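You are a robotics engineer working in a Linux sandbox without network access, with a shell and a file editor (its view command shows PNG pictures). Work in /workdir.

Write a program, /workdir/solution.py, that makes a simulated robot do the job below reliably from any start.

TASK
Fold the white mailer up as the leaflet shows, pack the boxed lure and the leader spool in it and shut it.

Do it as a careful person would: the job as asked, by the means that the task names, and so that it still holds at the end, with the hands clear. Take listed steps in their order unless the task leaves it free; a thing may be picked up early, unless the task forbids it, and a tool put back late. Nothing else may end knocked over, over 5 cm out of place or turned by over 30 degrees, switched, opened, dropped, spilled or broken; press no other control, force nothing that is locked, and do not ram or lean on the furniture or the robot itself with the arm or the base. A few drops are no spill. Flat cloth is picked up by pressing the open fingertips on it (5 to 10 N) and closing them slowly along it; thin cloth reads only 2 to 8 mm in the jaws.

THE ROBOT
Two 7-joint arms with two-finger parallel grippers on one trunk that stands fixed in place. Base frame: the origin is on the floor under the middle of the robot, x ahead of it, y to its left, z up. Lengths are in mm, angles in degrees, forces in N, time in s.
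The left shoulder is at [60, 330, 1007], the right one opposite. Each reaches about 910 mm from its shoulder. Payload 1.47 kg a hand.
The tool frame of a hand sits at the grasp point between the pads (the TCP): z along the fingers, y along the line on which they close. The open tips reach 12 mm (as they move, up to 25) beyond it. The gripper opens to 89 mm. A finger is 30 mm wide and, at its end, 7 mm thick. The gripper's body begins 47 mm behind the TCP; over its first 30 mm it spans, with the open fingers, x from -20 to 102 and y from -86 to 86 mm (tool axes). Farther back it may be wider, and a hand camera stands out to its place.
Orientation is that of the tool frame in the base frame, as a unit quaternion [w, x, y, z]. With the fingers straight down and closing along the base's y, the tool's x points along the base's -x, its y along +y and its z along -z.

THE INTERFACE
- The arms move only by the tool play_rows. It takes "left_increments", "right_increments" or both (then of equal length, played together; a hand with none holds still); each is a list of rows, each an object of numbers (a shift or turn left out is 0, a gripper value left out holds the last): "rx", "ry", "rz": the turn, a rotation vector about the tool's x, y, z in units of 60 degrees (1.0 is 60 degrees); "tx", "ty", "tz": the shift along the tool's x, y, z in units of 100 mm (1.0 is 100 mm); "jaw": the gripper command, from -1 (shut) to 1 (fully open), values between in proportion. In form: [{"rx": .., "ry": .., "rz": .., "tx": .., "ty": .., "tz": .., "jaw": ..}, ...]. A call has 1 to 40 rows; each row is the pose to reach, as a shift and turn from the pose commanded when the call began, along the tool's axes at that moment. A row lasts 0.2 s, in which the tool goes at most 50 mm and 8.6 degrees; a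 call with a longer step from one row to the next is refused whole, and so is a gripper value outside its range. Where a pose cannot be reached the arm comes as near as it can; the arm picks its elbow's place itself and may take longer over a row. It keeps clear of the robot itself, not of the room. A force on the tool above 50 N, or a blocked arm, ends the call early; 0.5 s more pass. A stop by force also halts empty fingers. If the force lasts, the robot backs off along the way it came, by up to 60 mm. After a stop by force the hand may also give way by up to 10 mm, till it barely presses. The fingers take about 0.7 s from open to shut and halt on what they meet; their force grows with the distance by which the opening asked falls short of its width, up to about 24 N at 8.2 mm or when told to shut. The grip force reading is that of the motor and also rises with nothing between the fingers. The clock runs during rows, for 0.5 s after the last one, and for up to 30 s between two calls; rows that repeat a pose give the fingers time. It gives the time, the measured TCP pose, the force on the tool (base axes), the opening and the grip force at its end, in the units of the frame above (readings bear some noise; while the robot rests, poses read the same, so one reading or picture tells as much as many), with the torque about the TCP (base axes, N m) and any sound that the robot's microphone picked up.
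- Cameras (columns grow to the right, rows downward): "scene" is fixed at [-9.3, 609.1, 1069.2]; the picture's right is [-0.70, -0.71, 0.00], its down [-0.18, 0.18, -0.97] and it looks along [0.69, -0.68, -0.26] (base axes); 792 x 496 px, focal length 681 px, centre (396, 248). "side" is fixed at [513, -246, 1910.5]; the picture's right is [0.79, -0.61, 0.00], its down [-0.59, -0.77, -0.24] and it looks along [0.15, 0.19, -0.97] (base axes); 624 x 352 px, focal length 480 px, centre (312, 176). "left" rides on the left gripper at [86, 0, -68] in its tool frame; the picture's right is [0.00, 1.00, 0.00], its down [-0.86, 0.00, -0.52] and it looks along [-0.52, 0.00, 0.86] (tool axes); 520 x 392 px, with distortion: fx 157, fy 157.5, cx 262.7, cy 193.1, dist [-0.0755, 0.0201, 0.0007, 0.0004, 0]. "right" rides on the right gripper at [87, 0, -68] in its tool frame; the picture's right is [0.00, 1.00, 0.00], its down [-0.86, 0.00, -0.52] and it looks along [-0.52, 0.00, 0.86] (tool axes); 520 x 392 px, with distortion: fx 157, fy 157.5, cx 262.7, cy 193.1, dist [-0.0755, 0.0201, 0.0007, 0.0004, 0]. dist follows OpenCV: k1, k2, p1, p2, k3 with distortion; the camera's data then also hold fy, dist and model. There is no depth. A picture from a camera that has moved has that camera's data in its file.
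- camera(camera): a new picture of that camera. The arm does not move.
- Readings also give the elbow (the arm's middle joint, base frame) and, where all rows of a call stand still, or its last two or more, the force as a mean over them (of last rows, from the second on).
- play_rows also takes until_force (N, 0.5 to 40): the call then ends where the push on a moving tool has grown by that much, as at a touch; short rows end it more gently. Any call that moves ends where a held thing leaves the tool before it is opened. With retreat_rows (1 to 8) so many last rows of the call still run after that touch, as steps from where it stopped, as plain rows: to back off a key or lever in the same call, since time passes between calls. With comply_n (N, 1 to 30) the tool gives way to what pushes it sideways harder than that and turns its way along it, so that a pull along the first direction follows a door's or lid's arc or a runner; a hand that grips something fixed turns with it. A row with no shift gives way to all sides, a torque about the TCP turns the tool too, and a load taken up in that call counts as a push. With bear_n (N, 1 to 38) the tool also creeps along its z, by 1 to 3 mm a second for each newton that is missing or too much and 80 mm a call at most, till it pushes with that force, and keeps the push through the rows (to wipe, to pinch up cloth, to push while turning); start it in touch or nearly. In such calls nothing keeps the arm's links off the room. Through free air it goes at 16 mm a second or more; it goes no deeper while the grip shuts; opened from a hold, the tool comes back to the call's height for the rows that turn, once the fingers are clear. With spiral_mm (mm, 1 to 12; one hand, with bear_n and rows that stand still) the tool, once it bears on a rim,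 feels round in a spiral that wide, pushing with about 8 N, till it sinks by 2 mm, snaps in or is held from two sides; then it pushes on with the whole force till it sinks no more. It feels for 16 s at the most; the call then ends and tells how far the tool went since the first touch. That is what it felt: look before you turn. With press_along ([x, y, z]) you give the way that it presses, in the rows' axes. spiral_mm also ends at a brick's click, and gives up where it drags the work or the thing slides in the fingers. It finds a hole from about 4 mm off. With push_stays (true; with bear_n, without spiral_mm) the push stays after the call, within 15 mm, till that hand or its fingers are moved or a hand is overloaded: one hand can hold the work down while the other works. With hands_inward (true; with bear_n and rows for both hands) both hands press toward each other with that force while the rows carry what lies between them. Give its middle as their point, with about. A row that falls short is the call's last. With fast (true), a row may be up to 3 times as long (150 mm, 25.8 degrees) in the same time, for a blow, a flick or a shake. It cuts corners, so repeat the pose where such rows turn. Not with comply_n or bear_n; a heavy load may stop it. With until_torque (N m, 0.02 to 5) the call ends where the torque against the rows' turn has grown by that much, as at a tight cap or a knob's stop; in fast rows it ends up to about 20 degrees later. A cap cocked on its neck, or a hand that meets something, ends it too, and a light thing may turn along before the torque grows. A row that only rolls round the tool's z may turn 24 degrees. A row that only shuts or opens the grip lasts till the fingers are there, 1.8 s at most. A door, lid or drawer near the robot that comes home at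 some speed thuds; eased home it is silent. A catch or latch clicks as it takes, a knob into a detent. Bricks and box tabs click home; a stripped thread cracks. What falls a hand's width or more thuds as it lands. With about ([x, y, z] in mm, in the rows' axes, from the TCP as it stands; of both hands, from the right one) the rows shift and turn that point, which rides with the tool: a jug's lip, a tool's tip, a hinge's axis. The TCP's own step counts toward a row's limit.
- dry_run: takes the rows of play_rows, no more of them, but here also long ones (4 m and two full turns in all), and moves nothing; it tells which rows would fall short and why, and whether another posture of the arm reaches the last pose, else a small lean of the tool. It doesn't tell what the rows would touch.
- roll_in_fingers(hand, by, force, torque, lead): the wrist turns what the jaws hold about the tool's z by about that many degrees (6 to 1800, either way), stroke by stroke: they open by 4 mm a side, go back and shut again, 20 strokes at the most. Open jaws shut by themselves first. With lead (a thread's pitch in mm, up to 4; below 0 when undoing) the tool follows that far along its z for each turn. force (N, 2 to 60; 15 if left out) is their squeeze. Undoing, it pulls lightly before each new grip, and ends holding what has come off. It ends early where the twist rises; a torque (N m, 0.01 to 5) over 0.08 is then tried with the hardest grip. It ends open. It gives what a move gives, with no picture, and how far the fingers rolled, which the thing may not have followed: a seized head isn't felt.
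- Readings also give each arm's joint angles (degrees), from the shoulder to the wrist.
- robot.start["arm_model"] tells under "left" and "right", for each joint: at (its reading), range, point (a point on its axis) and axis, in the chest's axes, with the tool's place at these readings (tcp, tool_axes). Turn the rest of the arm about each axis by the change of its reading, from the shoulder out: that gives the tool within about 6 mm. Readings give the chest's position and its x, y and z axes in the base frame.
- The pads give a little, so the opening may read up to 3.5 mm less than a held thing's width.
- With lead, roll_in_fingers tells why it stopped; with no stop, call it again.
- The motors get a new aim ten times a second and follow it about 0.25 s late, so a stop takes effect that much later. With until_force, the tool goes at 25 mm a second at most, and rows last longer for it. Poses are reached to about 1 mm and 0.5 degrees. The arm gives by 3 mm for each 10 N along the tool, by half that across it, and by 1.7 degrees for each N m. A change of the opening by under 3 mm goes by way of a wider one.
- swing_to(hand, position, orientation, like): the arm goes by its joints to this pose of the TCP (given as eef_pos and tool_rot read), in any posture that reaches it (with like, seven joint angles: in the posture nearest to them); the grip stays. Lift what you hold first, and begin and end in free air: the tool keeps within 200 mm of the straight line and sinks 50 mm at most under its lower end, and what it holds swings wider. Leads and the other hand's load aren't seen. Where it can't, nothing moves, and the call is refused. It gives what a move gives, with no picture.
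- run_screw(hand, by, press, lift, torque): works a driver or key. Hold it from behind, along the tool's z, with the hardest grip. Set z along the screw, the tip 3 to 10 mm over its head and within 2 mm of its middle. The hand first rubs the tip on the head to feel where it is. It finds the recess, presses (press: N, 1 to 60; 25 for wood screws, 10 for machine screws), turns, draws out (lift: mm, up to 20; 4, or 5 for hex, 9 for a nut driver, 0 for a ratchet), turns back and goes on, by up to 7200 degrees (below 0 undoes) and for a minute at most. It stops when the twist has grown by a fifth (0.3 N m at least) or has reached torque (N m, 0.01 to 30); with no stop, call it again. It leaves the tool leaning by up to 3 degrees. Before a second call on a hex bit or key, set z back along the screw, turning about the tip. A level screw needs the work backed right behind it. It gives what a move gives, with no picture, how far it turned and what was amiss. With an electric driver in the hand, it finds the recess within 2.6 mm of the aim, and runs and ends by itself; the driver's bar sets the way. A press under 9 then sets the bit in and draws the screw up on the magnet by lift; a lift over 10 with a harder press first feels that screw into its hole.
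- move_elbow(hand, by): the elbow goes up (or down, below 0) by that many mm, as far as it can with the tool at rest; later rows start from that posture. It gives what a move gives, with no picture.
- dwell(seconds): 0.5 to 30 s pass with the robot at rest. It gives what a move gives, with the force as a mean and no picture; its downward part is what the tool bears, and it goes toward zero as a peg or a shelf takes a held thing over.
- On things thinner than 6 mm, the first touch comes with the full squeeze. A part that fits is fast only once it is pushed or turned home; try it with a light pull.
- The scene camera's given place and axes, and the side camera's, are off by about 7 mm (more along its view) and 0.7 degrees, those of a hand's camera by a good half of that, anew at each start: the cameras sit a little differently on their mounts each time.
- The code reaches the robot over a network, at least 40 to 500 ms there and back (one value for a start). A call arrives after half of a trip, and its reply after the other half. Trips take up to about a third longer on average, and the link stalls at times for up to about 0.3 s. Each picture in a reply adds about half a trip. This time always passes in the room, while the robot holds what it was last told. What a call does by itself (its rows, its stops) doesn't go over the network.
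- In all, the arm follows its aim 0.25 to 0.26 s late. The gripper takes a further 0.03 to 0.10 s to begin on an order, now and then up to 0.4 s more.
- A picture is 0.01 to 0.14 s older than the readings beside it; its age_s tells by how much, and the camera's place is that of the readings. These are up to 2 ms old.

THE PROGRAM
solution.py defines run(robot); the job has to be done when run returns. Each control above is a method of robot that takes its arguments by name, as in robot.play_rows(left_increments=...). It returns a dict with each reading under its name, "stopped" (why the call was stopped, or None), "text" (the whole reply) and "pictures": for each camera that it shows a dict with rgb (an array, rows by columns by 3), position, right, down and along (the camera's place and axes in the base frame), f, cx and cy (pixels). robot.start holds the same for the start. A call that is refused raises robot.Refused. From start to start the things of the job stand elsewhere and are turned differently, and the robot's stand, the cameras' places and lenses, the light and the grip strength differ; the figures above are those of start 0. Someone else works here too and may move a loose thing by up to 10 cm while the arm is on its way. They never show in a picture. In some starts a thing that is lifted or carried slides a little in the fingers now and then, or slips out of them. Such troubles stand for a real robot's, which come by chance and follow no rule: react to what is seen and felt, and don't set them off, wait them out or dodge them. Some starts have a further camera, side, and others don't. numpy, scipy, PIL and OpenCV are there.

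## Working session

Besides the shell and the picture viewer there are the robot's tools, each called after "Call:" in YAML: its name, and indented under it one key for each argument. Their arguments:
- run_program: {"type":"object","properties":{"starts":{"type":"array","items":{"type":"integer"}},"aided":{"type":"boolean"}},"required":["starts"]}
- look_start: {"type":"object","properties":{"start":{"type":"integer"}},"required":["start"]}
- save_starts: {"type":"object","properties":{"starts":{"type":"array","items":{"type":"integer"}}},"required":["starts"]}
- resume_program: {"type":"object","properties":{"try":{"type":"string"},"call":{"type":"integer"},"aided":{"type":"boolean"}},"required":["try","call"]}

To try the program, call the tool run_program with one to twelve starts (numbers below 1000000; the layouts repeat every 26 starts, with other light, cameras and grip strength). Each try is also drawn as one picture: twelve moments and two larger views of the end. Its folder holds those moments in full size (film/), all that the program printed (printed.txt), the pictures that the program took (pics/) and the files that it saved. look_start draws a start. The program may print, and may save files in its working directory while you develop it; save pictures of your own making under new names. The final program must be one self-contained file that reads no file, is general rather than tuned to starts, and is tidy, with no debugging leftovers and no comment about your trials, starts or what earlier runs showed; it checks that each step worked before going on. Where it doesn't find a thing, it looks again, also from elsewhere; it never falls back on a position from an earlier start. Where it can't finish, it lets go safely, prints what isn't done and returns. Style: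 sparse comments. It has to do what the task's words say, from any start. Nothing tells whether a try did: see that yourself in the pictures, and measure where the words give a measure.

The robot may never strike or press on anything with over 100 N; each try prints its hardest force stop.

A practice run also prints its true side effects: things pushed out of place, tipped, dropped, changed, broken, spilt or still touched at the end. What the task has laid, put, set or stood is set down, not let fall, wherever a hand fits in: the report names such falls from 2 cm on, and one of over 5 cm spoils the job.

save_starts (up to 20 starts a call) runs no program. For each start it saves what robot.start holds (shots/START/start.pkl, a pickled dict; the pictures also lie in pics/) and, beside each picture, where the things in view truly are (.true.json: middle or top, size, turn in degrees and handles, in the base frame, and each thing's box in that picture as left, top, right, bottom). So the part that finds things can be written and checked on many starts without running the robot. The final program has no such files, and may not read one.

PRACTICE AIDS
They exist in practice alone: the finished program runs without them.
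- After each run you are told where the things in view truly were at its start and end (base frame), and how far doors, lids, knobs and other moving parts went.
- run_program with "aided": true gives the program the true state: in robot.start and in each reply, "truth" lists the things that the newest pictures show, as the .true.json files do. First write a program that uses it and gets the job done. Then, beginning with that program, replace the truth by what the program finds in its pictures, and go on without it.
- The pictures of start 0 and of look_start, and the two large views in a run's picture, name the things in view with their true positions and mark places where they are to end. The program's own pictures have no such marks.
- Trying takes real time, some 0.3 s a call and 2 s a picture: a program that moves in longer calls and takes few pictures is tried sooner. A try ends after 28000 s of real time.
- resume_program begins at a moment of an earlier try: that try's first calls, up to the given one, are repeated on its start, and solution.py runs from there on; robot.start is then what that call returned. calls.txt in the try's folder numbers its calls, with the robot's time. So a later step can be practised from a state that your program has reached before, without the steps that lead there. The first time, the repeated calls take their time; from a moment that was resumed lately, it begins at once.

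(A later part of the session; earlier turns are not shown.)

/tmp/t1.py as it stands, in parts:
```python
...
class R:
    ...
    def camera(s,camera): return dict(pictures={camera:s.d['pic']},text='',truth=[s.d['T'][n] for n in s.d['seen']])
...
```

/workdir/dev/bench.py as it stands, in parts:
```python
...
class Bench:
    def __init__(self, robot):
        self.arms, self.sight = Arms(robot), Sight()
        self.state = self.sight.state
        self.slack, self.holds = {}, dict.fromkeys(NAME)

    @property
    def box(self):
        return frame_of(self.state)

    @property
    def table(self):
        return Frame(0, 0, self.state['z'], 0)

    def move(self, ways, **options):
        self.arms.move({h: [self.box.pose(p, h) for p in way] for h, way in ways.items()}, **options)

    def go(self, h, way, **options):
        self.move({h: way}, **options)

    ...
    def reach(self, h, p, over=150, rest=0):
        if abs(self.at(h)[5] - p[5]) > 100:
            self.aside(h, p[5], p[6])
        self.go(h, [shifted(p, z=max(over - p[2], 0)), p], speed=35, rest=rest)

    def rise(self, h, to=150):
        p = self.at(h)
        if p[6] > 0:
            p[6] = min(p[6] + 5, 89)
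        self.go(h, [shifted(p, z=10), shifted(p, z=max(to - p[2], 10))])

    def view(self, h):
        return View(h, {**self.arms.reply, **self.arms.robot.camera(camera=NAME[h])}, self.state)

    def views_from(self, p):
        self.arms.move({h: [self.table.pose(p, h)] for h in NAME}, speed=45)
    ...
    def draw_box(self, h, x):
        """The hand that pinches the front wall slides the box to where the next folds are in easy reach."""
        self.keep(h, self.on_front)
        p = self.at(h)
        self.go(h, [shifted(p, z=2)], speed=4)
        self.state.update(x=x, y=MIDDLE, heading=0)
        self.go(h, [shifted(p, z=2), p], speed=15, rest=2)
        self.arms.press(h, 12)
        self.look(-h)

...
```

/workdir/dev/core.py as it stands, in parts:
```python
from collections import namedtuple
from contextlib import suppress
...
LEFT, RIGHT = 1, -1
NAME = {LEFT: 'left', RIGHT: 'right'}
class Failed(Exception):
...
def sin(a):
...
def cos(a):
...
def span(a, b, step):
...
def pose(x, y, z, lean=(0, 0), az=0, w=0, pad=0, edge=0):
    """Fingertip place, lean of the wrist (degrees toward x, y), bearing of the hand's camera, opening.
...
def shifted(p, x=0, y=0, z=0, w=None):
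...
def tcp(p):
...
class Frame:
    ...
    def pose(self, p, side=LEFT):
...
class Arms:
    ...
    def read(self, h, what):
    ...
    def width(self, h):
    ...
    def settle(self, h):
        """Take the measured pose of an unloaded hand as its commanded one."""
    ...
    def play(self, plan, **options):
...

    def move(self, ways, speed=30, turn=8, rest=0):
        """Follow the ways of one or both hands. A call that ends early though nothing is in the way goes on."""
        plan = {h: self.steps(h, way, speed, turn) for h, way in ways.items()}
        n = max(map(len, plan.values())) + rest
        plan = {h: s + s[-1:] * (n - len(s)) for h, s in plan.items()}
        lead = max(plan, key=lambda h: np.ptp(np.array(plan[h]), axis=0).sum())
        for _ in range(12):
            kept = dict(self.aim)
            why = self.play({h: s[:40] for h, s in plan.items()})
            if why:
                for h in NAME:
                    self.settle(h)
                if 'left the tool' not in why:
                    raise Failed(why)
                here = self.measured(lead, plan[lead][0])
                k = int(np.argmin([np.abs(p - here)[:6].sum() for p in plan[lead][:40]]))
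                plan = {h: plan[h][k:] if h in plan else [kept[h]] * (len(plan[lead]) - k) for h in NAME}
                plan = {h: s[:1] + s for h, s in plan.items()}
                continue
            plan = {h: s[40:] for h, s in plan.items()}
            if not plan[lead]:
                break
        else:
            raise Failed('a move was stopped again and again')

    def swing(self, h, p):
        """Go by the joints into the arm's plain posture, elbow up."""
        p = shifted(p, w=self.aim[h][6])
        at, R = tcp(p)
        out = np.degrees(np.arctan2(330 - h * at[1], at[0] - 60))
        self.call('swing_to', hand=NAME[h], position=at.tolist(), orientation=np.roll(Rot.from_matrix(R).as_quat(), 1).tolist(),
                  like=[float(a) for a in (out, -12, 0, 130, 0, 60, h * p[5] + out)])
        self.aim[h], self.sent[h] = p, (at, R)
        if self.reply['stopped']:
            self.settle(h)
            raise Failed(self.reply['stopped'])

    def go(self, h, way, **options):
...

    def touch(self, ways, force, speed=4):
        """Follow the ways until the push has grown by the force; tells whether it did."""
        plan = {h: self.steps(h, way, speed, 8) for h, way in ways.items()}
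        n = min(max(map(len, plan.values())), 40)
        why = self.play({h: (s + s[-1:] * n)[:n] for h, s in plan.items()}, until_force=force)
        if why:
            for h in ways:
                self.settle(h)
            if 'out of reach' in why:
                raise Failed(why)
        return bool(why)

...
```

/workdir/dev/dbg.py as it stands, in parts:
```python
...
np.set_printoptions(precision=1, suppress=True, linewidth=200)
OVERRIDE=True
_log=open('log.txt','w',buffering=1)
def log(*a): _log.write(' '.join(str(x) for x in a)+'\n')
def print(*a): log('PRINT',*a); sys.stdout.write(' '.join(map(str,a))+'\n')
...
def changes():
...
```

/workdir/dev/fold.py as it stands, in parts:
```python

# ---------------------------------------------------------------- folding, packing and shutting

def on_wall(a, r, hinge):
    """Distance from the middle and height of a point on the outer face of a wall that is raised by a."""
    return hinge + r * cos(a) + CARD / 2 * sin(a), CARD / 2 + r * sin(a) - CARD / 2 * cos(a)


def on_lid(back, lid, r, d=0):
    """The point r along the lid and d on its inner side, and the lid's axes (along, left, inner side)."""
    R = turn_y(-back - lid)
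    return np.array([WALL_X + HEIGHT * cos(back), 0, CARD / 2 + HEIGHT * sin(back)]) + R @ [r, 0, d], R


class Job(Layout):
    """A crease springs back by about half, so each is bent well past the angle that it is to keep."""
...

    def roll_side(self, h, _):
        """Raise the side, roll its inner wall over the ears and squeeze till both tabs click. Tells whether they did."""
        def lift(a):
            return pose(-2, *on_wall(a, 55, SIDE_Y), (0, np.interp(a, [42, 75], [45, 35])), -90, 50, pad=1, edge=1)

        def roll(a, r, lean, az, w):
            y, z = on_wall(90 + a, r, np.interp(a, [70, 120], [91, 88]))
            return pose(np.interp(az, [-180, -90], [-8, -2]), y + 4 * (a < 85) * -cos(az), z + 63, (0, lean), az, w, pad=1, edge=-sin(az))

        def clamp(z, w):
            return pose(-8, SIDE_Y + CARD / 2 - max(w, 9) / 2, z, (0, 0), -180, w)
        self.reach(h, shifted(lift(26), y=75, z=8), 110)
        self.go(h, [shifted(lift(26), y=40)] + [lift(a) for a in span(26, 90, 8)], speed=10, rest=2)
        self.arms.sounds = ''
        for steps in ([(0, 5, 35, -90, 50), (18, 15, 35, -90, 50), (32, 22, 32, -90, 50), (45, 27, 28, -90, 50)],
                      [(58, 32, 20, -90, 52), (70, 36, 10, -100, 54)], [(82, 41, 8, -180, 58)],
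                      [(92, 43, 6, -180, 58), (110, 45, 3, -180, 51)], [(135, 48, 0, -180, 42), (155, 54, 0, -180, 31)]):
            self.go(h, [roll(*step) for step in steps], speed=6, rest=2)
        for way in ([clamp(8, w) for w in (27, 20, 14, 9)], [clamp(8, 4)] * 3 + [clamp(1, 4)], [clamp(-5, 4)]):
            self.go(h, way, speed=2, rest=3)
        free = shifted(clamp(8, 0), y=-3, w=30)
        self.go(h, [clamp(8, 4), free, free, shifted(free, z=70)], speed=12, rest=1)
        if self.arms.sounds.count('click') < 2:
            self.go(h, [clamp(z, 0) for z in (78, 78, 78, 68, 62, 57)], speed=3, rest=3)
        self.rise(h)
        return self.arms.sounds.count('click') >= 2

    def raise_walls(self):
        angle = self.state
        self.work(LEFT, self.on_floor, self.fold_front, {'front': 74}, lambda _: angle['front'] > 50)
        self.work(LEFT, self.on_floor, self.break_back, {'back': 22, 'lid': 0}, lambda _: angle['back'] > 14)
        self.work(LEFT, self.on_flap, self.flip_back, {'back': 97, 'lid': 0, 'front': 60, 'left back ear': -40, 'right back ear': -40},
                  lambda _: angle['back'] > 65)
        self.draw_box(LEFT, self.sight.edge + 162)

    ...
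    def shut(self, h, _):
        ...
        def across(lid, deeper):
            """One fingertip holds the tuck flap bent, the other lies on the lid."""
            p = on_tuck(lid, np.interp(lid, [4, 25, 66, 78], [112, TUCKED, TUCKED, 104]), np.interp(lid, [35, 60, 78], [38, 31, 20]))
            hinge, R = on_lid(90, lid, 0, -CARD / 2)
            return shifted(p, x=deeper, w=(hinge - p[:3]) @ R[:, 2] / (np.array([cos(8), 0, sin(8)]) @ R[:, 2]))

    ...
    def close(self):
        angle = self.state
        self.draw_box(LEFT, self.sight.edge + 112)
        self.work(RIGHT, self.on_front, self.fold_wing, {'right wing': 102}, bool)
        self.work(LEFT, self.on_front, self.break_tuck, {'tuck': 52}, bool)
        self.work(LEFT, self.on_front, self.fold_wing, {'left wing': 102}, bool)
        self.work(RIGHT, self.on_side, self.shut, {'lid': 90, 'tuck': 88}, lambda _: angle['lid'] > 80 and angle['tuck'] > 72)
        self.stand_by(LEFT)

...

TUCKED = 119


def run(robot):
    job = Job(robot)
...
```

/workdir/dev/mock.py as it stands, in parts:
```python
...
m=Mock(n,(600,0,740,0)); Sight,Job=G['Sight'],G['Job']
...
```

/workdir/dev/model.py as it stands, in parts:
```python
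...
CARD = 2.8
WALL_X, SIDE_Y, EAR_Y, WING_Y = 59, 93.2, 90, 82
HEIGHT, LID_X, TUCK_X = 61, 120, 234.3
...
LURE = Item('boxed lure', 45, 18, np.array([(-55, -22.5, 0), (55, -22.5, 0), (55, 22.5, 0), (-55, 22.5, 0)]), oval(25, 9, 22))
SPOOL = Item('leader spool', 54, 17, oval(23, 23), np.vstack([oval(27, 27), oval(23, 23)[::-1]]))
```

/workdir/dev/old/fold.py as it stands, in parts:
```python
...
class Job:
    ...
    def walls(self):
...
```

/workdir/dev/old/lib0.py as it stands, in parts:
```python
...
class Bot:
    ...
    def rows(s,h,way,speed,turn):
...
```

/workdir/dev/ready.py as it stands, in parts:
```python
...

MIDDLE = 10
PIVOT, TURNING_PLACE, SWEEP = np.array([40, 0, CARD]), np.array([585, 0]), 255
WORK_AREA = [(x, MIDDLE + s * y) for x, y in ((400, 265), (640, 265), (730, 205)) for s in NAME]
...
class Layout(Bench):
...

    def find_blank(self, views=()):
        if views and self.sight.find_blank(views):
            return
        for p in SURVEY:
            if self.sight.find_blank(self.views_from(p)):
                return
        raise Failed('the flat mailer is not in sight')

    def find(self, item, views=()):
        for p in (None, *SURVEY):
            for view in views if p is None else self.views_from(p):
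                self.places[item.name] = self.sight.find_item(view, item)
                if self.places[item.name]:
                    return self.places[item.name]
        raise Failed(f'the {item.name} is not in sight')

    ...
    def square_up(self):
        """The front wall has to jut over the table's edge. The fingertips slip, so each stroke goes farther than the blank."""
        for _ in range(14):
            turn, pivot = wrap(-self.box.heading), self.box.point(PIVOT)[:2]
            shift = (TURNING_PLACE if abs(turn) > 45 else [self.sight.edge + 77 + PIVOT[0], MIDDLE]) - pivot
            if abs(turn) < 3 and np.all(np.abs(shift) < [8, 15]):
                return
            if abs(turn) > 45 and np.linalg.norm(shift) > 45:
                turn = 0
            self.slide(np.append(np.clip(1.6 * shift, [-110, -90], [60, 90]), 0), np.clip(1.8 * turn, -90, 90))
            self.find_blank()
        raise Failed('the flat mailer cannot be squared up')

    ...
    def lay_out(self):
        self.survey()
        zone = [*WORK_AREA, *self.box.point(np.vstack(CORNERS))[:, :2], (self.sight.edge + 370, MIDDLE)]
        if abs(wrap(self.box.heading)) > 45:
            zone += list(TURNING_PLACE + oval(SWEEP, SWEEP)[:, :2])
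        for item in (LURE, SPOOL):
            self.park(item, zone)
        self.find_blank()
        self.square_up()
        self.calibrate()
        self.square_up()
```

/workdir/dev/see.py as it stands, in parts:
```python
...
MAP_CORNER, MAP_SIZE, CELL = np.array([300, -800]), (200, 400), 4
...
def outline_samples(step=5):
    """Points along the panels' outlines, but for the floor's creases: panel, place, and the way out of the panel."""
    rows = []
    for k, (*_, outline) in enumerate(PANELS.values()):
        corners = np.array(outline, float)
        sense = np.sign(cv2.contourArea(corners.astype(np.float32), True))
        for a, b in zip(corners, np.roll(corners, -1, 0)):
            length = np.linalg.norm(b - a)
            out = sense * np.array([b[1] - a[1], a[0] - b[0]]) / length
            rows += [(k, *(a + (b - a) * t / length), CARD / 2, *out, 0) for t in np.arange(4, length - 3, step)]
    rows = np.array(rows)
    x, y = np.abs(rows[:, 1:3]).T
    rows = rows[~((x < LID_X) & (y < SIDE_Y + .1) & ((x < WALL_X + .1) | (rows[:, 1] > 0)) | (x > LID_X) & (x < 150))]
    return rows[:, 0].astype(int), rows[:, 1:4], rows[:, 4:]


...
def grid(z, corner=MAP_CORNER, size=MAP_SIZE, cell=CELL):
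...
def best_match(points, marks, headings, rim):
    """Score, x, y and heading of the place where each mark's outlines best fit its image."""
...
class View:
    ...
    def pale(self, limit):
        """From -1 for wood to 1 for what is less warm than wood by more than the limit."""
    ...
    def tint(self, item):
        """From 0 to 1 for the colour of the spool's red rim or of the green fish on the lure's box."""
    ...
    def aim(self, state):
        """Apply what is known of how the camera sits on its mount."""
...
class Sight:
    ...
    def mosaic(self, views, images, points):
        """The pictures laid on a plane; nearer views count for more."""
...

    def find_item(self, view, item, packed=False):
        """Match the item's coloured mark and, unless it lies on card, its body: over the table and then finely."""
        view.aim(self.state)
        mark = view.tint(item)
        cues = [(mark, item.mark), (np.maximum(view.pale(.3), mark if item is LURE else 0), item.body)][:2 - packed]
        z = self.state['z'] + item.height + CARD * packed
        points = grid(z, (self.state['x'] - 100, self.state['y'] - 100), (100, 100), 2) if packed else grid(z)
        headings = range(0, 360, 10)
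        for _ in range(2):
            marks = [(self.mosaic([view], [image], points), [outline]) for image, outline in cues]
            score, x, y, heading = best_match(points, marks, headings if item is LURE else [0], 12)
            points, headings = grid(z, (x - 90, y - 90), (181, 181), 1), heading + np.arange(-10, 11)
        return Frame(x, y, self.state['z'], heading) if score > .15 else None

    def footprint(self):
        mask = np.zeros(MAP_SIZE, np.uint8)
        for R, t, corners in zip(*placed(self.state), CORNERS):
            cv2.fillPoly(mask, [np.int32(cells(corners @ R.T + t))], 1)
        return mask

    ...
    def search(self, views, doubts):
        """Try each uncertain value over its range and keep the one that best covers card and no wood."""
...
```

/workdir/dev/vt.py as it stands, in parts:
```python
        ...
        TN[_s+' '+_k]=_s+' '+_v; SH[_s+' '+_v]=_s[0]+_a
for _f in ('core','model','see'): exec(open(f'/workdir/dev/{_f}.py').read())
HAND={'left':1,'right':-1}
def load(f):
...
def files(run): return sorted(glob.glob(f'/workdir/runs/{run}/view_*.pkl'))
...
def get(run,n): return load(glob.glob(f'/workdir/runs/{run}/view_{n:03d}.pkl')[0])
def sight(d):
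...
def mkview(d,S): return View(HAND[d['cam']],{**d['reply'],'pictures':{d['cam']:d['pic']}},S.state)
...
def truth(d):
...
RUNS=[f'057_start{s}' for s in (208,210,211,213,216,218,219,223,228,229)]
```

```bash
cd /workdir/dev; cat > res.py <<'E'


def resumed(robot, state, holds, az):
    job = Job(robot); s = job.arms.robot
    job.state.update(state)
    s.camera(camera='scene') if not s.T else None
    job.sight.edge = 432; job.sight.bare = np.ones(MAP_SIZE, np.float32); job.sight.bare[:35] = 0; job.sight.bare[140:] = 0
    for h, hold in holds.items():
        job.holds[h] = getattr(job, hold)
        if hold == 'on_front':
            job.arms.aim[h] = shifted(job.arms.aim[h], z=-2.5, w=0); job.arms.sent[h] = tcp(job.arms.aim[h])
    log('RESUMED', job.arms.aim, changes(), s.truth())
    return job
E
python3 - <<'E'
import sys; sys.path.insert(0,'/workdir/dev')
from vt import *
d=get('057_start228',166); st={k:round(float(v),2) for k,v in d['state'].items()}
d0=get('057_start228',145); st.update({k:float(v) for k,v in d0['ang'].items()}); st.update(x=596.5,y=10.5,heading=-.6)
open('/workdir/dev/st228.py','w').write('\nST='+repr(st)+'\n')
E
cat > exp.py <<'E'

def run(robot):
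    job = resumed(robot, ST, {LEFT: 'on_front'}, None); self = job; h = RIGHT
    def lift(a):
        return pose(-2, *on_wall(a, 55, SIDE_Y), (0, np.interp(a, [42, 75], [45, 35])), -90, 50, pad=1, edge=1)
    def roll(a, r, lean, az, w):
        y, z = on_wall(90 + a, r, np.interp(a, [70, 120], [91, 88]))
        return pose(np.interp(az, [-180, -90], [-8, -2]), y + 4 * (a < 85) * -cos(az), z + 63, (0, lean), az, w, pad=1, edge=-sin(az))
    def clamp(z, w, y=0, lean=0, az=0):
        return pose(-8, SIDE_Y + CARD / 2 - max(w, 9) / 2 + y, z, (0, lean), -180 + az, w)
    self.reach(h, shifted(lift(26), y=75, z=8), 110)
    self.go(h, [shifted(lift(26), y=40)] + [lift(a) for a in span(26, 90, 8)], speed=10, rest=2)
    for steps in ([(0, 5, 35, -90, 50), (18, 15, 35, -90, 50), (32, 22, 32, -90, 50), (45, 27, 28, -90, 50)],
                  [(58, 32, 20, -90, 52), (70, 36, 10, -100, 54)], [(82, 41, 8, -180, 58)],
                  [(92, 43, 6, -180, 58), (110, 45, 3, -180, 51)], [(135, 48, 0, -180, 42), (155, 54, 0, -180, 31)]):
        self.go(h, [roll(*step) for step in steps], speed=6, rest=2)
    self.go(h, [clamp(8, w) for w in (27, 20, 14, 9)], speed=2, rest=3)
    log('grip', self.arms.read(h, 'gripper_force'))
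    for name, p in (('shut', clamp(8, 0)), ('up', clamp(11, 0)), ('out', clamp(11, 0, 3)), ('out2', clamp(11, 0, 6)), ('lean+', clamp(10, 0, 0, 4)), ('lean-', clamp(10, 0, 0, -4)), ('mid', clamp(8, 0))):
        self.go(h, [p], speed=2, turn=2, rest=4); log(name, self.arms.width(h), self.arms.read(h, 'gripper_force'))
E
./mk dbg.py res.py st228.py exp.py; sed -n 143,149p ../runs/057_start228/calls.txt
```

```text
143 407.2 s play_rows
144 410.9 s play_rows
145 411.4 s camera
146 414.6 s play_rows
147 419.2 s swing_to
148 422.1 s play_rows
149 426.7 s play_rows
```

Call:
resume_program:
  try: "057_start228"
  call: 145
  aided: true

```text
start 228: the program ran to its end; ended at 453 s after 17 calls; force stops 0; side effects: mailer front is still touched; mailer right front ear is still touched; picture: runs/058_start228/film.png
truly, at the start (base frame, mm): white mailer middle [611.0, -12.0, 741.0], turned 61.0 degrees; boxed lure middle [760.0, 393.0, 749.0], turned -82.0 degrees; white mailer inside top [608.0, -10.0, 743.0], turned 61.0 degrees; leader spool middle [702.0, -333.0, 748.0], turned 72.0 degrees
truly, at the end (base frame, mm): white mailer middle [597.0, 4.0, 741.0], turned -91.0 degrees; boxed lure middle [697.0, 386.0, 749.0], turned -74.0 degrees; white mailer inside top [601.0, 4.0, 743.0], turned -91.0 degrees; leader spool middle [702.0, -333.0, 748.0], turned 72.0 degrees; white mailer right front ear middle [563.0, -85.0, 771.0], turned to 91.9 degrees (shut 90.0, open 0.0); white mailer right outer wall middle [595.0, -120.0, 742.0], turned to 0.0 degrees (shut 90.0, open 0.0); white mailer front wall middle [538.0, 4.0, 772.0], turned to 90.0 degrees (shut 90.0, open 0.0); white mailer left front ear middle [539.0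, 121.0, 771.0], turned to -0.0 degrees (shut 90.0, open 0.0); white mailer right wall top middle [595.0, -154.0, 742.0], turned to -0.1 degrees (shut 90.0, open 0.0); white mailer left outer wall middle [598.0, 128.0, 742.0], turned to 0.6 degrees (shut 90.0, open 0.0); white mailer right back ear middle [684.0, -113.0, 742.0], turned to 0.2 degrees (shut 90.0, open 0.0); white mailer right inner wall middle [595.0, -187.0, 742.0], turned to 0.1 degrees (shut 90.0, open 0.0); white mailer left wall top middle [598.0, 162.0, 742.0], turned to 0.1 degrees (shut 90.0, open 0.0); white mailer back wall middle [686.0, 3.0, 742.0], turned to -0.0 degrees (shut 90.0, open 0.0); white mailer left inner wall middle [598.0, 195.0, 743.0], turned to 0.0 degrees (shut 90.0, open 0.0); white mailer left back ear middle [686.0, 119.0, 742.0], turned to 0.5 degrees (shut 90.0, open 0.0)
truly, parts that move: white mailer right lid wing turns from 90 (shut) to 0 (open) degrees: 0 at the start, 0 to 0.3 on the way, 0.2 at the end; white mailer right back ear turns from 90 (shut) to 0 (open) degrees: 0 at the start, 0 to 0.3 on the way, 0.2 at the end; white mailer lid turns from 90 (shut) to 0 (open) degrees: -0 at the start, -0 to -0 on the way, -0 at the end; white mailer tuck flap turns from 90 (shut) to 0 (open) degrees: -0 at the start, -0 to 0.3 on the way, 0.3 at the end; white mailer back wall turns from 90 (shut) to 0 (open) degrees: -0 at the start, -0 to -0 on the way, -0 at the end; white mailer right wall top turns from 90 (shut) to 0 (open) degrees: 0 at the start, -0.1 to 0.4 on the way, -0.1 at the end; white mailer right outer wall turns from 90 (shut) to 0 (open) degrees: -0 at the start, -0 to 0.1 on the way, 0 at the end; white mailer right inner wall turns from 90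 (shut) to 0 (open) degrees: 0 at the start, -0.1 to 0.1 on the way, 0.1 at the end
```

```bash
cd /workdir; W=160 ./lg 40
```

```text
== runs/058_start228
RESUMED {1: array([537.7,  44.7, 769.9,   0.1,  28.2,  89.3,   0. ,   0. ,   0. ]), -1: array([ 594.7, -175.4,  985.6,   -0. ,  -12. ,  -90.4,   89.1,    0. ,  
[4] <module>:73<_run_code l[-0.9  2.9  7.3]w3 r[ 0.6 -5.5 -0.7]w50 rfe=107 M[597, 2, 742, 0, 0]
[5] <module>:73<_run_code l[-0.4  1.6  6.6]w3 r[0.2 0.1 0.2]w50 rfe=82
[6] <module>:73<_run_code l[-0.4  1.7  6.9]w3 r[ 0.1 -0.3  0.1]w54
[7] <module>:73<_run_code l[-0.2  1.1  6.5]w3 r[0.1 0.2 0. ]w58
[8] <module>:73<_run_code l[0.7 0.5 6. ]w3 r[ 0.1 -0.6  4.4]w52 rfe=103
[9] <module>:73<_run_code l[-0.3  0.9  6.8]w3 r[-0.1 -0.3  0.2]w31 rfe=100
[10] <module>:73<_run_code l[-0.3  0.9  6.6]w3 r[-0.1 -0.1 -0.2]w9 M[596, 0, 742, 0, 0]
grip 0.1
[11] <module>:73<_run_code l[-0.4  3.4  6.9]w3 r[ 0.3 -6.8  0.9]w3 rfe=93 M[596, 3, 741, -1, 0]
shut 3.4 18.3
[12] <module>:73<_run_code l[-1.3  4.8  7.1]w3 r[ 1.3 -6.  -2.6]w3
up 3.4 17.9
[13] <module>:73<_run_code l[-1.3  4.3  7.1]w3 r[ 0.4 -3.7 -2.5]w3
out 3.3 17.4
[14] <module>:73<_run_code l[-1.4  3.8  7.2]w3 r[ 1.5 -2.1 -3. ]w3 rfe=91
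out2 3.3 18.3
[15] <module>:73<_run_code l[-0.9  4.   6.9]w3 r[ 1.5 -5.3 -1.7]w4
lean+ 4.4 18.8
[16] <module>:73<_run_code l[-1.6  6.5  7.8]w3 r[ 0.6 -7.7 -0.3]w5 rfe=93
lean- 5.3 19.3
[17] <module>:73<_run_code l[-1.1  5.2  6.9]w3 r[ 0.3 -6.5  0.2]w4
mid 3.6 17.9
```

```bash
cd /workdir; cat > /tmp/e7.py <<'E'
import sys; sys.path.insert(0,'/workdir/dev')
from vt import *
for run in RUNS:
    o=[]; F=files(run)
    for k,f in enumerate(F):
        d=load(f)
        if not (k<4 or 'still' in d['where'] ) : continue
        if run.endswith('211') and k>5: continue
        S=sight(d); v=mkview(d,S)
        for item in (LURE,SPOOL):
            t=d['T'].get(item.name)
            if not t or (d['cam']=='left')!=(item is LURE): 
                if k>=2: continue
            mark=v.tint(item); body=np.maximum(v.pale(.3), mark if item is LURE else 0)
            points=grid(S.state['z']+item.height); H=range(0,180,10) if item is LURE else [0]
            sb=best_match(points,[(S.mosaic([v],[body],points),[item.body])],H,12)
            H=range(0,360,10) if item is LURE else [0]
            sm=best_match(points,[(S.mosaic([v],[body],points),[item.body]),(S.mosaic([v],[mark],points),[item.mark])],H,12)
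            good=lambda s: t and np.hypot(s[1]-t['centre'][0],s[2]-t['centre'][1])<20
            o.append(f"{d['n']}{d['cam'][0]}{item.name[0]} {sb[0]:.2f}{'' if good(sb) else 'X'}/{sm[0]:.2f}{'' if good(sm) else 'X'}")
    print(run[-3:],' '.join(o))
E
time python3 /tmp/e7.py
```

```text
208 4lb 0.84/0.32 4ll 0.59X/0.01X 5rb 0.62X/0.00X 5rl 0.83/0.44 7lb 0.87/0.36 8rl 0.84/0.52 14lb 0.83/0.64 21lb 0.75/0.42 23rl 0.89/0.61 30rl 0.87/0.52 210lb 0.83/0.62 213lb 0.84/0.63 239rl 0.82/0.56
210 4lb 0.92/0.01 4ll 0.61X/0.00X 5rb 0.81/0.33 5rl 0.84/0.50 7lb 0.93/0.35 8rl 0.81/0.49 15lb 0.92/0.72 21lb 0.92/0.68 23rl 0.86/0.50 30rl 0.57X/0.23 229lb 0.84/0.60 232lb 0.86/0.61 258rl 0.81/0.51 261rl 0.81/0.52
211 4lb 0.58X/0.00 4ll 0.65/0.04 5rb 0.68X/0.00X 5rl 0.83/0.48 7lb 0.79/0.45 8rl 0.83/0.53 15lb 0.87/0.00X
213 4lb 0.89/0.60 4ll 0.63X/0.02 5rb 0.63X/0.00X 5rl 0.84/0.28 7lb 0.93/0.69 8rl 0.82/0.45 15lb 0.88/0.64 22lb 0.78/0.50 24rl 0.87/0.56 31rl 0.85/0.53 231lb 0.89/0.65 258rl 0.82/0.53
216 4lb 0.84/0.49 4ll 0.64X/0.00X 5rb 0.81X/0.26X 5rl 0.75/0.43 7lb 0.58X/0.31 8rl 0.82/0.49 14lb 0.85/0.58 21lb 0.84/0.57 23rl 0.82/0.51 30rl 0.56X/0.25 256lb 0.83/0.63 272lb 0.85/0.53 279lb 0.85/0.48 281lb 0.84/0.54 308rl 0.82/0.51
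218 4lb 0.60X/0.00X 4ll 0.45X/0.00X 5rb 0.59X/0.00X 5rl 0.84/0.38 7lb 0.79/0.40 8rl 0.45X/0.01X 14lb 0.92/0.24 21lb 0.87/0.57 23rl 0.86/0.50 30rl 0.62/0.33 204lb 0.86/0.57 231rl 0.81/0.49
219 4lb 0.91/0.51 4ll 0.76/0.02 5rb 0.58X/0.00X 5rl 0.45X/0.08 7lb 0.72/0.33 8rl 0.85/0.39 14lb 0.85/0.57 21lb 0.62/0.19 23rl 0.87/0.49 27rl 0.91/0.48 29rl 0.93/0.51 36rl 0.62X/0.29 207lb 0.87/0.64 210lb 0.87/0.64 237rl 0.80/0.51
223 4lb 0.69X/0.00X 4ll 0.55X/0.00X 5rb 0.71/0.00X 5rl 0.85/0.39 7lb 0.88/0.57 8rl 0.61/0.27 15rl 0.81/0.54 22rl 0.79/0.51 199lb 0.86/0.64 202lb 0.88/0.64 229rl 0.78/0.51
228 4lb 0.70/0.42 4ll 0.77/0.03 5rb 0.60X/0.01 5rl 0.85/0.46 7lb 0.79/0.47 8rl 0.86/0.49 14lb 0.88/0.64 21lb 0.87/0.60
229 4lb 0.83/0.48 4ll 0.62X/0.00X 5rb 0.67/0.01X 5rl 0.86/0.41 7lb 0.84/0.51 8rl 0.60X/0.02 14lb 0.79/0.51 20lb 0.76/0.48 22rl 0.81/0.56 29rl 0.79/0.53
real	2m1.162s
user	1m59.417s
sys	0m1.801s
```

```bash
cd /workdir/dev; cat ../runs/0[45]*/log.txt | grep -o "STOP .*left the tool" | sed 's/[0-9]\+/N/' | sort | uniq -c; python3 - <<'E'
s=open('core.py').read()
a=s.index("    def move(self, ways, speed=30"); b=s.index("    def swing(")
s=s[:a]+'''    def plan(self, ways, speed, turn, rest=0):
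        plan = {h: self.steps(h, way, speed, turn) for h, way in ways.items()}
        n = max(map(len, plan.values())) + rest
        return {h: s + s[-1:] * (n - len(s)) for h, s in plan.items()}

    def move(self, ways, speed=30, turn=8, rest=0):
        """Follow the ways of one or both hands. A call that ends because card slid off a pad is taken up again."""
        plan = self.plan(ways, speed, turn, rest)
        for _ in range(12):
            ways = {h: plan.get(h, [self.aim[h]]) for h in NAME}
            why = self.play({h: s[:40] for h, s in plan.items()})
            if not why:
                plan = {h: s[40:] for h, s in plan.items() if s[40:]}
                if not plan:
                    return
                continue
            row = re.search(r'row (\\d+)', why)
            ways = {h: s[min(int(row[1]) if row else 40, len(s)) - 1:] for h, s in ways.items()}
            for h in NAME:
                self.aim[h] = ways[h][0]
                self.settle(h)
            if 'left the tool' not in why:
                raise Failed(why)
            plan = self.plan(ways, speed, turn)
        raise Failed('a move was stopped again and again')

'''+s[b:]
s=s.replace('''        plan = {h: self.steps(h, way, speed, 8) for h, way in ways.items()}
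        n = min(max(map(len, plan.values())), 40)
        why = self.play({h: (s + s[-1:] * n)[:n] for h, s in plan.items()}, until_force=force)
        if why:
            for h in ways:
                self.settle(h)
''','''        why = self.play({h: self.steps(h, way, speed, 8)[:40]}, until_force=force)
        if why:
            self.settle(h)
''').replace('''    def touch(self, ways, force, speed=4):
        """Follow the ways until''','''    def touch(self, h, way, force, speed=4):
        """Follow the way until''').replace("from collections import namedtuple","import re\nfrom collections import namedtuple")
open('core.py','w').write(s)

import re
for f in ('ready.py','fold.py'):
    s=open(f).read(); s,n=re.subn(r"touch\(\{h: (\[.*?\])\}, ",r"touch(h, \1, ",s); print(f,n); open(f,'w').write(s)

s=open('see.py').read()
a=s.index("    def find_item("); b=s.index("    def footprint(")
s=s[:a]+'''    def find_item(self, view, item, packed=False):
        """Match the item's coloured mark and its body, coarsely and then finely. On card only the mark shows, in glare only the body."""
        view.aim(self.state)
        tint = view.tint(item)
        mark, body = (tint, item.mark), (np.maximum(view.pale(.3), tint if item is LURE else 0), item.body)
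        z = self.state['z'] + item.height + CARD * packed
        for cues, enough in [([mark], .15)] if packed else [([mark, body], .15), ([body], .76)]:
            points = grid(z, (self.state['x'] - 100, self.state['y'] - 100), (100, 100), 2) if packed else grid(z)
            headings = range(0, 360, 10)
            for _ in range(2):
                marks = [(self.mosaic([view], [image], points), [outline]) for image, outline in cues]
                score, x, y, heading = best_match(points, marks, headings if item is LURE else [0], 12)
                points, headings = grid(z, (x - 90, y - 90), (181, 181), 1), heading + np.arange(-10, 11)
            if score > enough:
                return Frame(x, y, self.state['z'], heading)

'''+s[b:]
s=s.replace('''    rows = rows[~((x < LID_X) & (y < SIDE_Y + .1) & ((x < WALL_X + .1) | (rows[:, 1] > 0)) | (x > LID_X) & (x < 150))]
''','''    rows = rows[(x < -WALL_X - .1) | (x > 150) | (x < LID_X) & (y > SIDE_Y + .1)]
''').replace("    x, y = np.abs(rows[:, 1:3]).T\n","    x, y = rows[:, 1], abs(rows[:, 2])\n").replace("but for the floor's creases:","but for those in shaded nooks:")
open('see.py','w').write(s)

s=open('ready.py').read()
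s=s.replace('''            for view in views if p is None else self.views_from(p):
                self.places[item.name] = self.sight.find_item(view, item)
                if self.places[item.name]:
                    return self.places[item.name]
''','''            views = views if p is None else self.views_from(p)
            found = [(place, view) for view in views if (place := self.sight.find_item(view, item))]
            if found:
                self.places[item.name] = min(found, key=lambda f: np.linalg.norm(f[0].origin - f[1].at))[0]
                return
''')
s=s.replace("[self.sight.edge + 77 + PIVOT[0], MIDDLE]","[self.flat_x + PIVOT[0], MIDDLE]").replace("(self.sight.edge + 370, MIDDLE)","(self.flat_x + 293, MIDDLE)")
s=s.replace('''    def find_blank(self, views=()):''','''    @property
    def flat_x(self):
        """The front wall has to jut over the table's edge, and the lid has to be in reach."""
        return np.clip(FLAT_X, self.sight.edge + 25, self.sight.edge + 77)

    def find_blank(self, views=()):''')
s=s.replace('''        """The front wall has to jut over the table's edge. The fingertips slip, so''','''        """The fingertips slip, so''')
s=s.replace("MIDDLE = 10\n","MIDDLE, FLAT_X, SIDES_X, LID_WORK_X = 10, 508, 592, 542\n")
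open('ready.py','w').write(s)

s=open('bench.py').read()
s=s.replace("self.state.update(x=x, y=MIDDLE, heading=0)","self.state.update(x=max(x, self.sight.edge + 72), y=MIDDLE, heading=0)")
open('bench.py','w').write(s)

s=open('fold.py').read()
s=s.replace("self.sight.edge + 162","SIDES_X").replace("self.sight.edge + 112","LID_WORK_X")
a=s.index("    def roll_side("); b=s.index("    def raise_walls(")
s=s[:a]+'''    def start_roll(self, h):
        """A fingertip raises the side and rolls its inner wall over the ears, till the jaws straddle both walls."""
        def lift(a):
            return pose(-2, *on_wall(a, 55, SIDE_Y), (0, np.interp(a, [42, 75], [45, 35])), -90, 50, pad=1, edge=1)
        self.reach(h, shifted(lift(26), y=75, z=8), 110)
        self.go(h, [shifted(lift(26), y=40)] + [lift(a) for a in span(26, 90, 8)], speed=10, rest=2)
        for steps in ([(0, 5, 35, -90, 50), (18, 15, 35, -90, 50), (32, 22, 32, -90, 50), (45, 27, 28, -90, 50)],
                      [(58, 32, 20, -90, 52), (70, 36, 10, -100, 54)], [(82, 41, 8, -180, 58)], [(92, 43, 6, -180, 58)]):
            self.go(h, [on_roll(*step) for step in steps], speed=6, rest=2)

    def resume_roll(self, h):
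        """Straddle a side that has sprung back half rolled, and raise it."""
        def at(a, r, gap=0):
            return shifted(pose(-8, *on_wall(a, r, SIDE_Y), (0, 90 - a), -180, 55 + gap, pad=-1), 0, gap * sin(a), -gap * cos(a))
        outer = np.clip(self.state[NAME[h] + ' outer'], 42, 90)
        self.reach(h, at(outer, 110, 10))
        self.go(h, [at(outer, 54, 10)] + [at(a, 53) for a in span(outer, 90, 6)], speed=7, turn=5, rest=2)

    def roll_side(self, h, attempt):
        """Roll the side over the ears and squeeze till both tabs click. Tells whether they did."""
        def clamp(z, w, lean=0):
            return pose(-8, SIDE_Y + CARD / 2 - max(w, 9) / 2, z, (0, lean), -180, w)
        half_rolled = attempt and self.state[NAME[h] + ' top'] + self.state[NAME[h] + ' inner'] > 90
        (self.resume_roll if half_rolled else self.start_roll)(h)
        self.arms.sounds = ''
        self.go(h, [on_roll(110, 45, 3, -180, 51), on_roll(135, 48, 0, -180, 42), on_roll(155, 54, 0, -180, 31)], speed=6, rest=2)
        self.go(h, [clamp(8, w) for w in (27, 20, 14, 9, 4)], speed=2, rest=4)
        for lean in (4, 6, 8):
            if self.arms.width(h) > 13:  # the tabs drag on the floor; tipping the hand eases the inner wall off it
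                self.go(h, [clamp(11, 0, lean)] * 3 + [clamp(8, 0)], speed=2, turn=2, rest=3)
        for z in (1, -5):
            self.go(h, [clamp(z, 4)], speed=2, rest=3)
        closed, free = self.arms.width(h) < 13, shifted(clamp(8, 0), y=-3, w=30)
        self.go(h, [clamp(8, 4), free, free, shifted(free, z=70)], speed=12, rest=1)
        if closed and self.arms.sounds.count('click') < 2:
            self.go(h, [clamp(z, 0) for z in (78, 78, 78, 68, 62, 57)], speed=3, rest=3)
        self.rise(h)
        return self.arms.sounds.count('click') >= 2

'''+s[b:]
s=s.replace('''def on_lid(back''','''def on_roll(a, r, lean, az, w):
    """The pose with a fingertip r along an upright side's inner wall, when that is bent over by a."""
    y, z = on_wall(90 + a, r, np.interp(a, [70, 120], [91, 88]))
    return pose(np.interp(az, [-180, -90], [-8, -2]), y + 4 * (a < 85) * -cos(az), z + 63, (0, lean), az, w, pad=1, edge=-sin(az))


def on_lid(back''')
s=s.replace("TUCKED = 119\n\n\n","").replace("[112, TUCKED, TUCKED, 104]","[112, TUCKED, TUCKED, 104]")
s=s.replace("# ---------------------------------------------------------------- folding, packing and shutting\n","# ---------------------------------------------------------------- folding, packing and shutting\n\nTUCKED = 119\n\n")
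open('fold.py','w').write(s)
E
grep -n "touch(" ready.py fold.py; cat mock.py | head -80
```

```text
     31 STOP stopped in row N (left hand): the held thing left the tool
     88 STOP stopped in row N (right hand): the held thing left the tool
ready.py 2
fold.py 3
ready.py:66:        if not self.arms.touch(h, [shifted(p, z=-50)], 3):
ready.py:103:        if self.arms.touch(h, [shifted(p, z=-8)], 3):
fold.py:175:            if self.still_there(h, item, 6) and not self.arms.touch(h, [over(40), over(7)], 8):
fold.py:201:                self.arms.touch(h, [self.box.pose(pose(x, 0, z, az=az), h)], 8)
fold.py:309:                    self.arms.touch(h, [shifted(self.arms.aim[h], z=7 - self.at(h)[2])], 5)
import sys, pickle, numpy as np, cv2, os
from scipy.spatial.transform import Rotation as Rot
from scipy.spatial import cKDTree
from kin import Kin
os.chdir('/tmp'); G={}; exec(open('/workdir/solution.py').read(),G)
PANELS,folded,tip_offset=G['PANELS'],G['folded'],G['tip_offset']
def boxes(w):
    t=tip_offset(w,0,0)[2]; B=[]
    for s in (1,-1):
        y=lambda a,b:sorted((s*a,s*b))
        B+=[('tip',(-15,15),y(w/2,w/2+6.5),(t-42,t)),('tip',(-8,8),y(w/2+6.5,w/2+12.5),(t-45,t-11))]
        k=51+35*min(1,w/89)**.8; 
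        for f in (0,.33,.66,1):
            yy=(w/2+16)*(1-f)+k*f; zz=(t-45)*(1-f)-42*f
            B.append(('link',(-14,14),y(max(0,yy-22),yy),(zz-8,zz+4)))
    B+=[('body',(-20,28),(-51,51),(-150,-47)),('cam',(75,105),(-21,21),(-98,-62)),('cam',(28,75),(-8,8),(-125,-95)),('back',(-55,-20),(-30,30),(-118,-82)),('wrist',(-37,37),(-37,37),(-260,-150))]
    return B
_c={}
def cloud(w):
    w=round(w/3)*3
    if w not in _c:
        P=[];L=[]
        for n,*r in boxes(w):
            st=4 if n in('tip','link') else 7
            g=np.stack(np.meshgrid(*[np.linspace(a,b,max(2,int((b-a)/st)+1)) for a,b in r],indexing='ij'),-1)
            m=np.ones(g.shape[:3],bool); m[1:-1,1:-1,1:-1]=False; p=g[m]
            if n=='wrist': p[:,:2]*=37/np.maximum(np.hypot(p[:,0],p[:,1]),37)[:,None]
            P.append(p); L+=[n]*len(p)
        _c[w]=np.vstack(P),np.array(L)
    return _c[w]
def polydist(q,poly):
    a=np.array(poly,float); b=np.roll(a,-1,0); d=b-a; r=q[:,None]-a
    f=np.clip((r*d).sum(-1)/(d*d).sum(-1),0,1); D=np.linalg.norm(r-f[...,None]*d,axis=-1).min(1)
    c=((a[:,1]>q[:,None,1])!=(b[:,1]>q[:,None,1]))&(q[:,None,0]<a[:,0]+(q[:,None,1]-a[:,1])*d[:,0]/np.where(d[:,1]==0,1e-9,d[:,1]))
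    return np.where(c.sum(1)%2==1,0,D)
class Mock:
    mock=True; Refused=Exception
    def __init__(s,n,box):
        s.start=pickle.load(open(f'/workdir/shots/{n}/start.pkl','rb')); s.box=G['Frame'](*box); s.state={}
        s.K={h:Kin(s.start,h) for h in('left','right')}; s.P={}; s.w={}; s.J={}
        for h in s.K:
            s.P[h]=np.array(s.start[h+'_eef_pos']),Rot.from_quat(np.roll(s.start[h+'_tool_rot'],-1)).as_matrix(); s.w[h]=89; s.J[h]=s.K[h].fk(s.K[h].q)[2]
        s.active=set(); s.grip={}; s.bad={}; s.rows=0; s.shots=[]
    def flag(s,k,v): s.bad[k]=min(s.bad.get(k,1e9),v)
    def check(s,moved):
        J=G['JOB']; s.box=J.box; s.state={k:(None if k in s.active else J.state[k]) for k in PANELS}
        T=folded({k:v for k,v in s.state.items() if v is not None}); C={}
        for h in s.K:
            p,R=s.P[h]; c,L=cloud(s.w[h]); X=c@R.T+p; J=s.J[h]
            C[h]=X,np.vstack([np.linspace(J[a],J[b],12) for a,b in((3,4),(4,6))]+[np.linspace(J[6],p-R[:,2]*150,5)])
            X=s.box.local(X)
            if X[L=='tip',2].min()<-1.5: s.flag(f'{h[0]}.tip-table',X[L=='tip',2].min())
            for n in('link','body','cam','back','wrist'):
                z=X[L==n,2].min()
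                if z<12: s.flag(f'{h[0]}.{n}-table',z)
            for k,(par,_,_,poly) in PANELS.items():
                if s.state.get(k,0) is None: continue
                Rk,tk=T[k]; q=(X-tk)@Rk; m=np.abs(q[:,2]-1.4)<12
                if not m.any(): continue
                d=np.hypot(polydist(q[m,:2],poly),q[m,2]-1.4)-1.4
                for n in set(L[m]):
                    v=d[L[m]==n].min()
                    if v<(6 if n!='tip' else 3) and not(n=='tip' and abs(Rk[2,2])>.999): s.flag(f'{h[0]}.{n}-{G["SH"].get(k,k)}',v)
        (a,la),(b,lb)=C['left'],C['right']; tb=cKDTree(b[::2])
        d=min(tb.query(a[::2],distance_upper_bound=40)[0].min(),tb.query(la)[0].min()-48,cKDTree(lb).query(a[::3])[0].min()-48,cKDTree(lb).query(la)[0].min()-96)
        if d<30: s.flag('HANDS',d)
    def reply(s):
        r=dict(stopped=None,text='')
        for h in s.K:
            r.update({h+'_eef_pos':s.P[h][0],h+'_tool_rot':np.roll(Rot.from_matrix(s.P[h][1]).as_quat(),1),h+'_gripper_width':(s.grip.get(h,3) if s.w[h]<1 and s.rows>0 else s.w[h]),h+'_contact_force':np.array([0,0,8.]),h+'_joint angles':np.degrees(s.K[h].q)})
        return r
    def play_rows(s,left_increments=None,right_increments=None,**kw):
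        I={h:r for h,r in(('left',left_increments),('right',right_increments)) if r}; P0=dict(s.P)
        for i in range(len(next(iter(I.values())))):
            s.rows+=1
            for h,rows in I.items():
                r=rows[i]; p0,R0=P0[h]; p=p0+R0@np.array([r['tx'],r['ty'],r['tz']])*100; R=R0@Rot.from_rotvec(np.array([r['rx'],r['ry'],r['rz']])*60,degrees=True).as_matrix()
                assert np.linalg.norm(p-s.P[h][0])<50 and np.degrees(Rot.from_matrix(R@s.P[h][1].T).magnitude())<8.6,'step'
                s.P[h]=p,R; s.w[h]=(r['jaw']+1)*44.5; K=s.K[h]; K.q,ep,er,s.J[h]=K.ik6(p,R)
                if ep>1 or er>1: s.flag(h[0]+'.SHORT',-max(ep,er))
```

```bash
cd /workdir/dev; sed -n 80,160p mock.py
```

```text
                if ep>1 or er>1: s.flag(h[0]+'.SHORT',-max(ep,er))
                m=np.degrees(np.minimum(K.q-K.lim[:,0],K.lim[:,1]-K.q))
                for j in np.where(m<12)[0]: s.flag(f'{h[0]}.j{j+1}',m[j])
                if abs(np.degrees(K.q[5]))<12: s.flag(h[0]+'.sing',abs(np.degrees(K.q[5])))
                if np.degrees(K.q[3])<50: s.flag(h[0]+'.stretch',np.degrees(K.q[3]))
            s.check(I)
        s.note(G['_where']().replace('f:1<','').replace('call','')+' '+stack())
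        r=s.reply()
        if kw.get('until_force') and any(n in stack() for n in('feel_table','drag')): r['stopped']='touch'
        return r
    def camera(s,camera): return dict(pictures={camera:{}},text='')
    def dwell(s,seconds): return s.reply()
    def swing_to(s,hand,position,orientation,like):
        K=s.K[hand]; R=Rot.from_quat(np.roll(orientation,-1)).as_matrix(); s.P[hand]=np.array(position),R
        K.q,ep,er,s.J[hand]=K.ik6(np.array(position),R,np.radians(like)); s.rows+=15; assert ep<1; return s.reply()
    def note(s,tag):
        if not s.bad and not any(tag.startswith(t) for t in sys.argv[2:]): return
        tag=stack(); print(f'{tag}:',' '.join(f'{k}={v:.0f}' for k,v in s.bad.items())); s.bad={}
        if any(tag.startswith(t) for t in sys.argv[2:]): s.shots.append(np.hstack([s.draw(*v,tag) for v in((200,25),(270,5))]))
    def draw(s,az,el,tag):
        V=Rot.from_euler('zy',[-az,el],degrees=True).as_matrix(); im=np.full((330,420,3),255,np.uint8); Fs=[]
        T=folded({k:v or 0 for k,v in s.state.items()})
        for k,(_,_,_,poly) in PANELS.items(): Fs.append((np.c_[poly,[1.4]*len(poly)]@T[k][0].T+T[k][1],(170,215,235)))
        for h in s.K:
            p,R=s.P[h]
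            for n,*r in boxes(s.w[h]):
                g=s.box.local(np.stack(np.meshgrid(*r,indexing='ij'),-1).reshape(8,3)@R.T+p)
                for f in((0,1,3,2),(4,5,7,6),(0,1,5,4),(2,3,7,6),(0,2,6,4),(1,3,7,5)): Fs.append((g[list(f)],(200,160,160) if h=='left' else(160,200,160)))
        for X,c in sorted(Fs,key=lambda f:(f[0]@V[0]).mean()):
            q=np.int32(np.c_[210+X@V[1]*.8,270-X@V[2]*.8]); cv2.fillPoly(im,[q],c); cv2.polylines(im,[q],True,(60,60,60))
        cv2.putText(im,tag,(5,15),0,.5,(0,0,200)); return im

def stack():
    f=sys._getframe(1); o=[]
    while f:
        n=f.f_code.co_name
        if f.f_code.co_filename=='<string>' and n not in('move','go','play','_play','run','<lambda>','work','_w','call','f','<module>'): o.append(f"{n}:{f.f_lineno-f.f_code.co_firstlineno}")
        f=f.f_back
    return '<'.join(o[:3])
import json,glob
n=int(sys.argv[1]); T={}
for f in glob.glob(f'/workdir/shots/{n}/pics/*.true.json'):
    t=json.load(open(f)); t=t.get('things',t) if isinstance(t,dict) else t
    for x in t: T[x['name']]=x
W=T['white mailer']; blank=[*W['centre'][:2],G['wrap'](W['yaw']+90)]; items={k:G['Frame'](*T[k]['centre'][:2],740,T[k]['yaw']*(k[0]=='b')) for k in('boxed lure','leader spool')}
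m=Mock(n,(600,0,740,0)); Sight,Job=G['Sight'],G['Job']
G['View']=lambda h,r,s:type('V',(),dict(name=G['NAME'][h]))
def fb(s,views): s.state.update(zip(G['PLACE'],blank)); return True
def mt(s,views):
    g=G['grid'](0); s.bare=np.float32((g[...,0]>438)&(abs(g[...,1])<560)&~((g[...,0]>870)&(abs(g[...,1])<250))&~((g[...,0]>720)&(g[...,1]>480))); s.edge=428
Sight.find_blank=fb; Sight.map_table=mt; Sight.refine=lambda *a:999; Sight.track=lambda *a:True
Sight.find_item=lambda s,v,item,packed=False: G['Frame'](*G['JOB'].box.point([-13+46*(item.name in pushed),0,0]),90) if packed else items[item.name]
pushed=set()
def around(name,before=None,after=None):
    f0=getattr(Job,name)
    def _w(s,*a):
        if before: before(s,*a)
        r=f0(s,*a)
        if after: after(s,*a)
        return r
    setattr(Job,name,_w)
def slid(s,shift,turn):
    p=s.box.point(G['PIVOT'])+shift/1.6; h=blank[2]+turn/1.8; blank[:]=[*(p-G['turn_z'](h)@G['PIVOT'])[:2],G['wrap'](h)]; print('   slid',np.round(blank))
around('slide',after=slid)
def dragged(s,h,item,to): print('   drag',item.name,items[item.name].origin,to); items[item.name]=s.places[item.name]=G['Frame'](*to,items[item.name].heading)
around('drag',after=dragged)
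around('feel_table',after=lambda s,h:s.state.update(z=740.))
around('push_back',after=lambda s,h:pushed.add('boxed lure'))
around('pick',before=lambda s,item:m.grip.update(left=item.width,right=item.width))
around('close',before=lambda s:m.grip.clear())
around('fold_wing',before=lambda s,h,a:m.grip.update({G['NAME'][h]:9}),after=lambda s,h,a:m.grip.clear())
LID=['back','lid','tuck','left wing','right wing','left back ear','right back ear']
for name,act in dict(fold_front=['front','left front ear','right front ear'],break_back=LID,flip_back=LID,fold_ears=['@ front ear','@ back ear'],break_side=['@ outer','@ top','@ inner'],roll_side=['@ outer','@ top','@ inner','@ front ear','@ back ear'],break_tuck=['tuck','lid'],fold_wing=['@ wing'],shut=LID[1:5]).items():
    around(name,before=lambda s,h,a,act=act:m.active.update(k.replace('@',G['NAME'][h]) for k in act),after=lambda s,h,a:m.active.clear())
if os.environ.get('ONLY'): G['Job'].raise_walls=lambda s:sys.exit()
G['run'](m); print('rows',m.rows,'calls',G['JOB'].arms.robot.n)
if m.shots: cv2.imwrite('/workdir/pics/mock.png',np.vstack(m.shots))
```

```bash
cd /workdir/dev; sed -i 's/^OVERRIDE=True/OVERRIDE=False/' dbg.py; cat > hooks.py <<'E'

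class _Abort(Exception): pass
_go0=Bench.go; _roll0=Job.roll_side; _shut0=Job.shut; _arm=[None]
def _kind(s): return int(abs(s.arms.robot.start['left_eef_pos'][0])*10)%3
def _go(self,h,way,**k):
    if _arm[0] and len(way)==5 and way[-1][6]==4:
        _go0(self,h,way[:2],**k); mode,_arm[0]=_arm[0],None; log('TEST abort roll',mode)
        if mode=='fail': raise Failed('test')
        free=shifted(way[-1],y=-3,w=30); _go0(self,h,[free,free,shifted(free,z=70)],speed=12); self.rise(h); raise _Abort()
    _go0(self,h,way,**k)
Bench.go=_go
def _roll(self,h,attempt):
    _arm[0]=None if attempt else {(0,RIGHT):'free',(2,LEFT):'fail'}.get((_kind(self),h))
    try: return _roll0(self,h,attempt)
    except _Abort: return False
Job.roll_side=_roll
def _shut(self,h,attempt):
    global TUCKED
    TUCKED=92 if attempt==0 and _kind(self)==1 else 119
    if TUCKED<119: log('TEST weak tuck')
    return _shut0(self,h,attempt)
Job.shut=_shut
E
./mk dbg.py; cat > /tmp/mockadd.py <<'E'
s=open('/workdir/dev/mock.py').read()
s=s.replace("if os.environ.get('ONLY')","""if os.environ.get('ROLL'):
    def rs(s,h,a):
        s.state.update({G['NAME'][h]+' outer':50}); m.active.update(G['NAME'][h]+k for k in(' outer',' top',' inner')); s.resume_roll(h); m.active.clear()
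    Job.start_roll=lambda s,h:rs(s,h,0)
if os.environ.get('ONLY')""")
open('/workdir/dev/mock.py','w').write(s)
E
python3 /tmp/mockadd.py; ROLL=1 python3 mock.py 0 2>&1 | grep -E "roll|Error|error|Stopped|rows|shut\." | head -20; for n in 0 3 21 20 2 7 10 15 17 11 13 16 24 25 1 4 6 9; do python3 -c "
import pickle;print($n,int(abs(pickle.load(open('/workdir/shots/$n/start.pkl','rb'))['left_eef_pos'][0])*10)%3,end='; ')"; done
```

```text
    G['run'](m); print('rows',m.rows,'calls',G['JOB'].arms.robot.n)
AttributeError: type object 'V' has no attribute 'at'
0 2; 3 0; 21 0; 20 0; 2 0; 7 0; 10 2; 15 2; 17 2; 11 2; 13 2; 16 0; 24 1; 25 0; 1 0; 4 2; 6 1; 9 1; 
```

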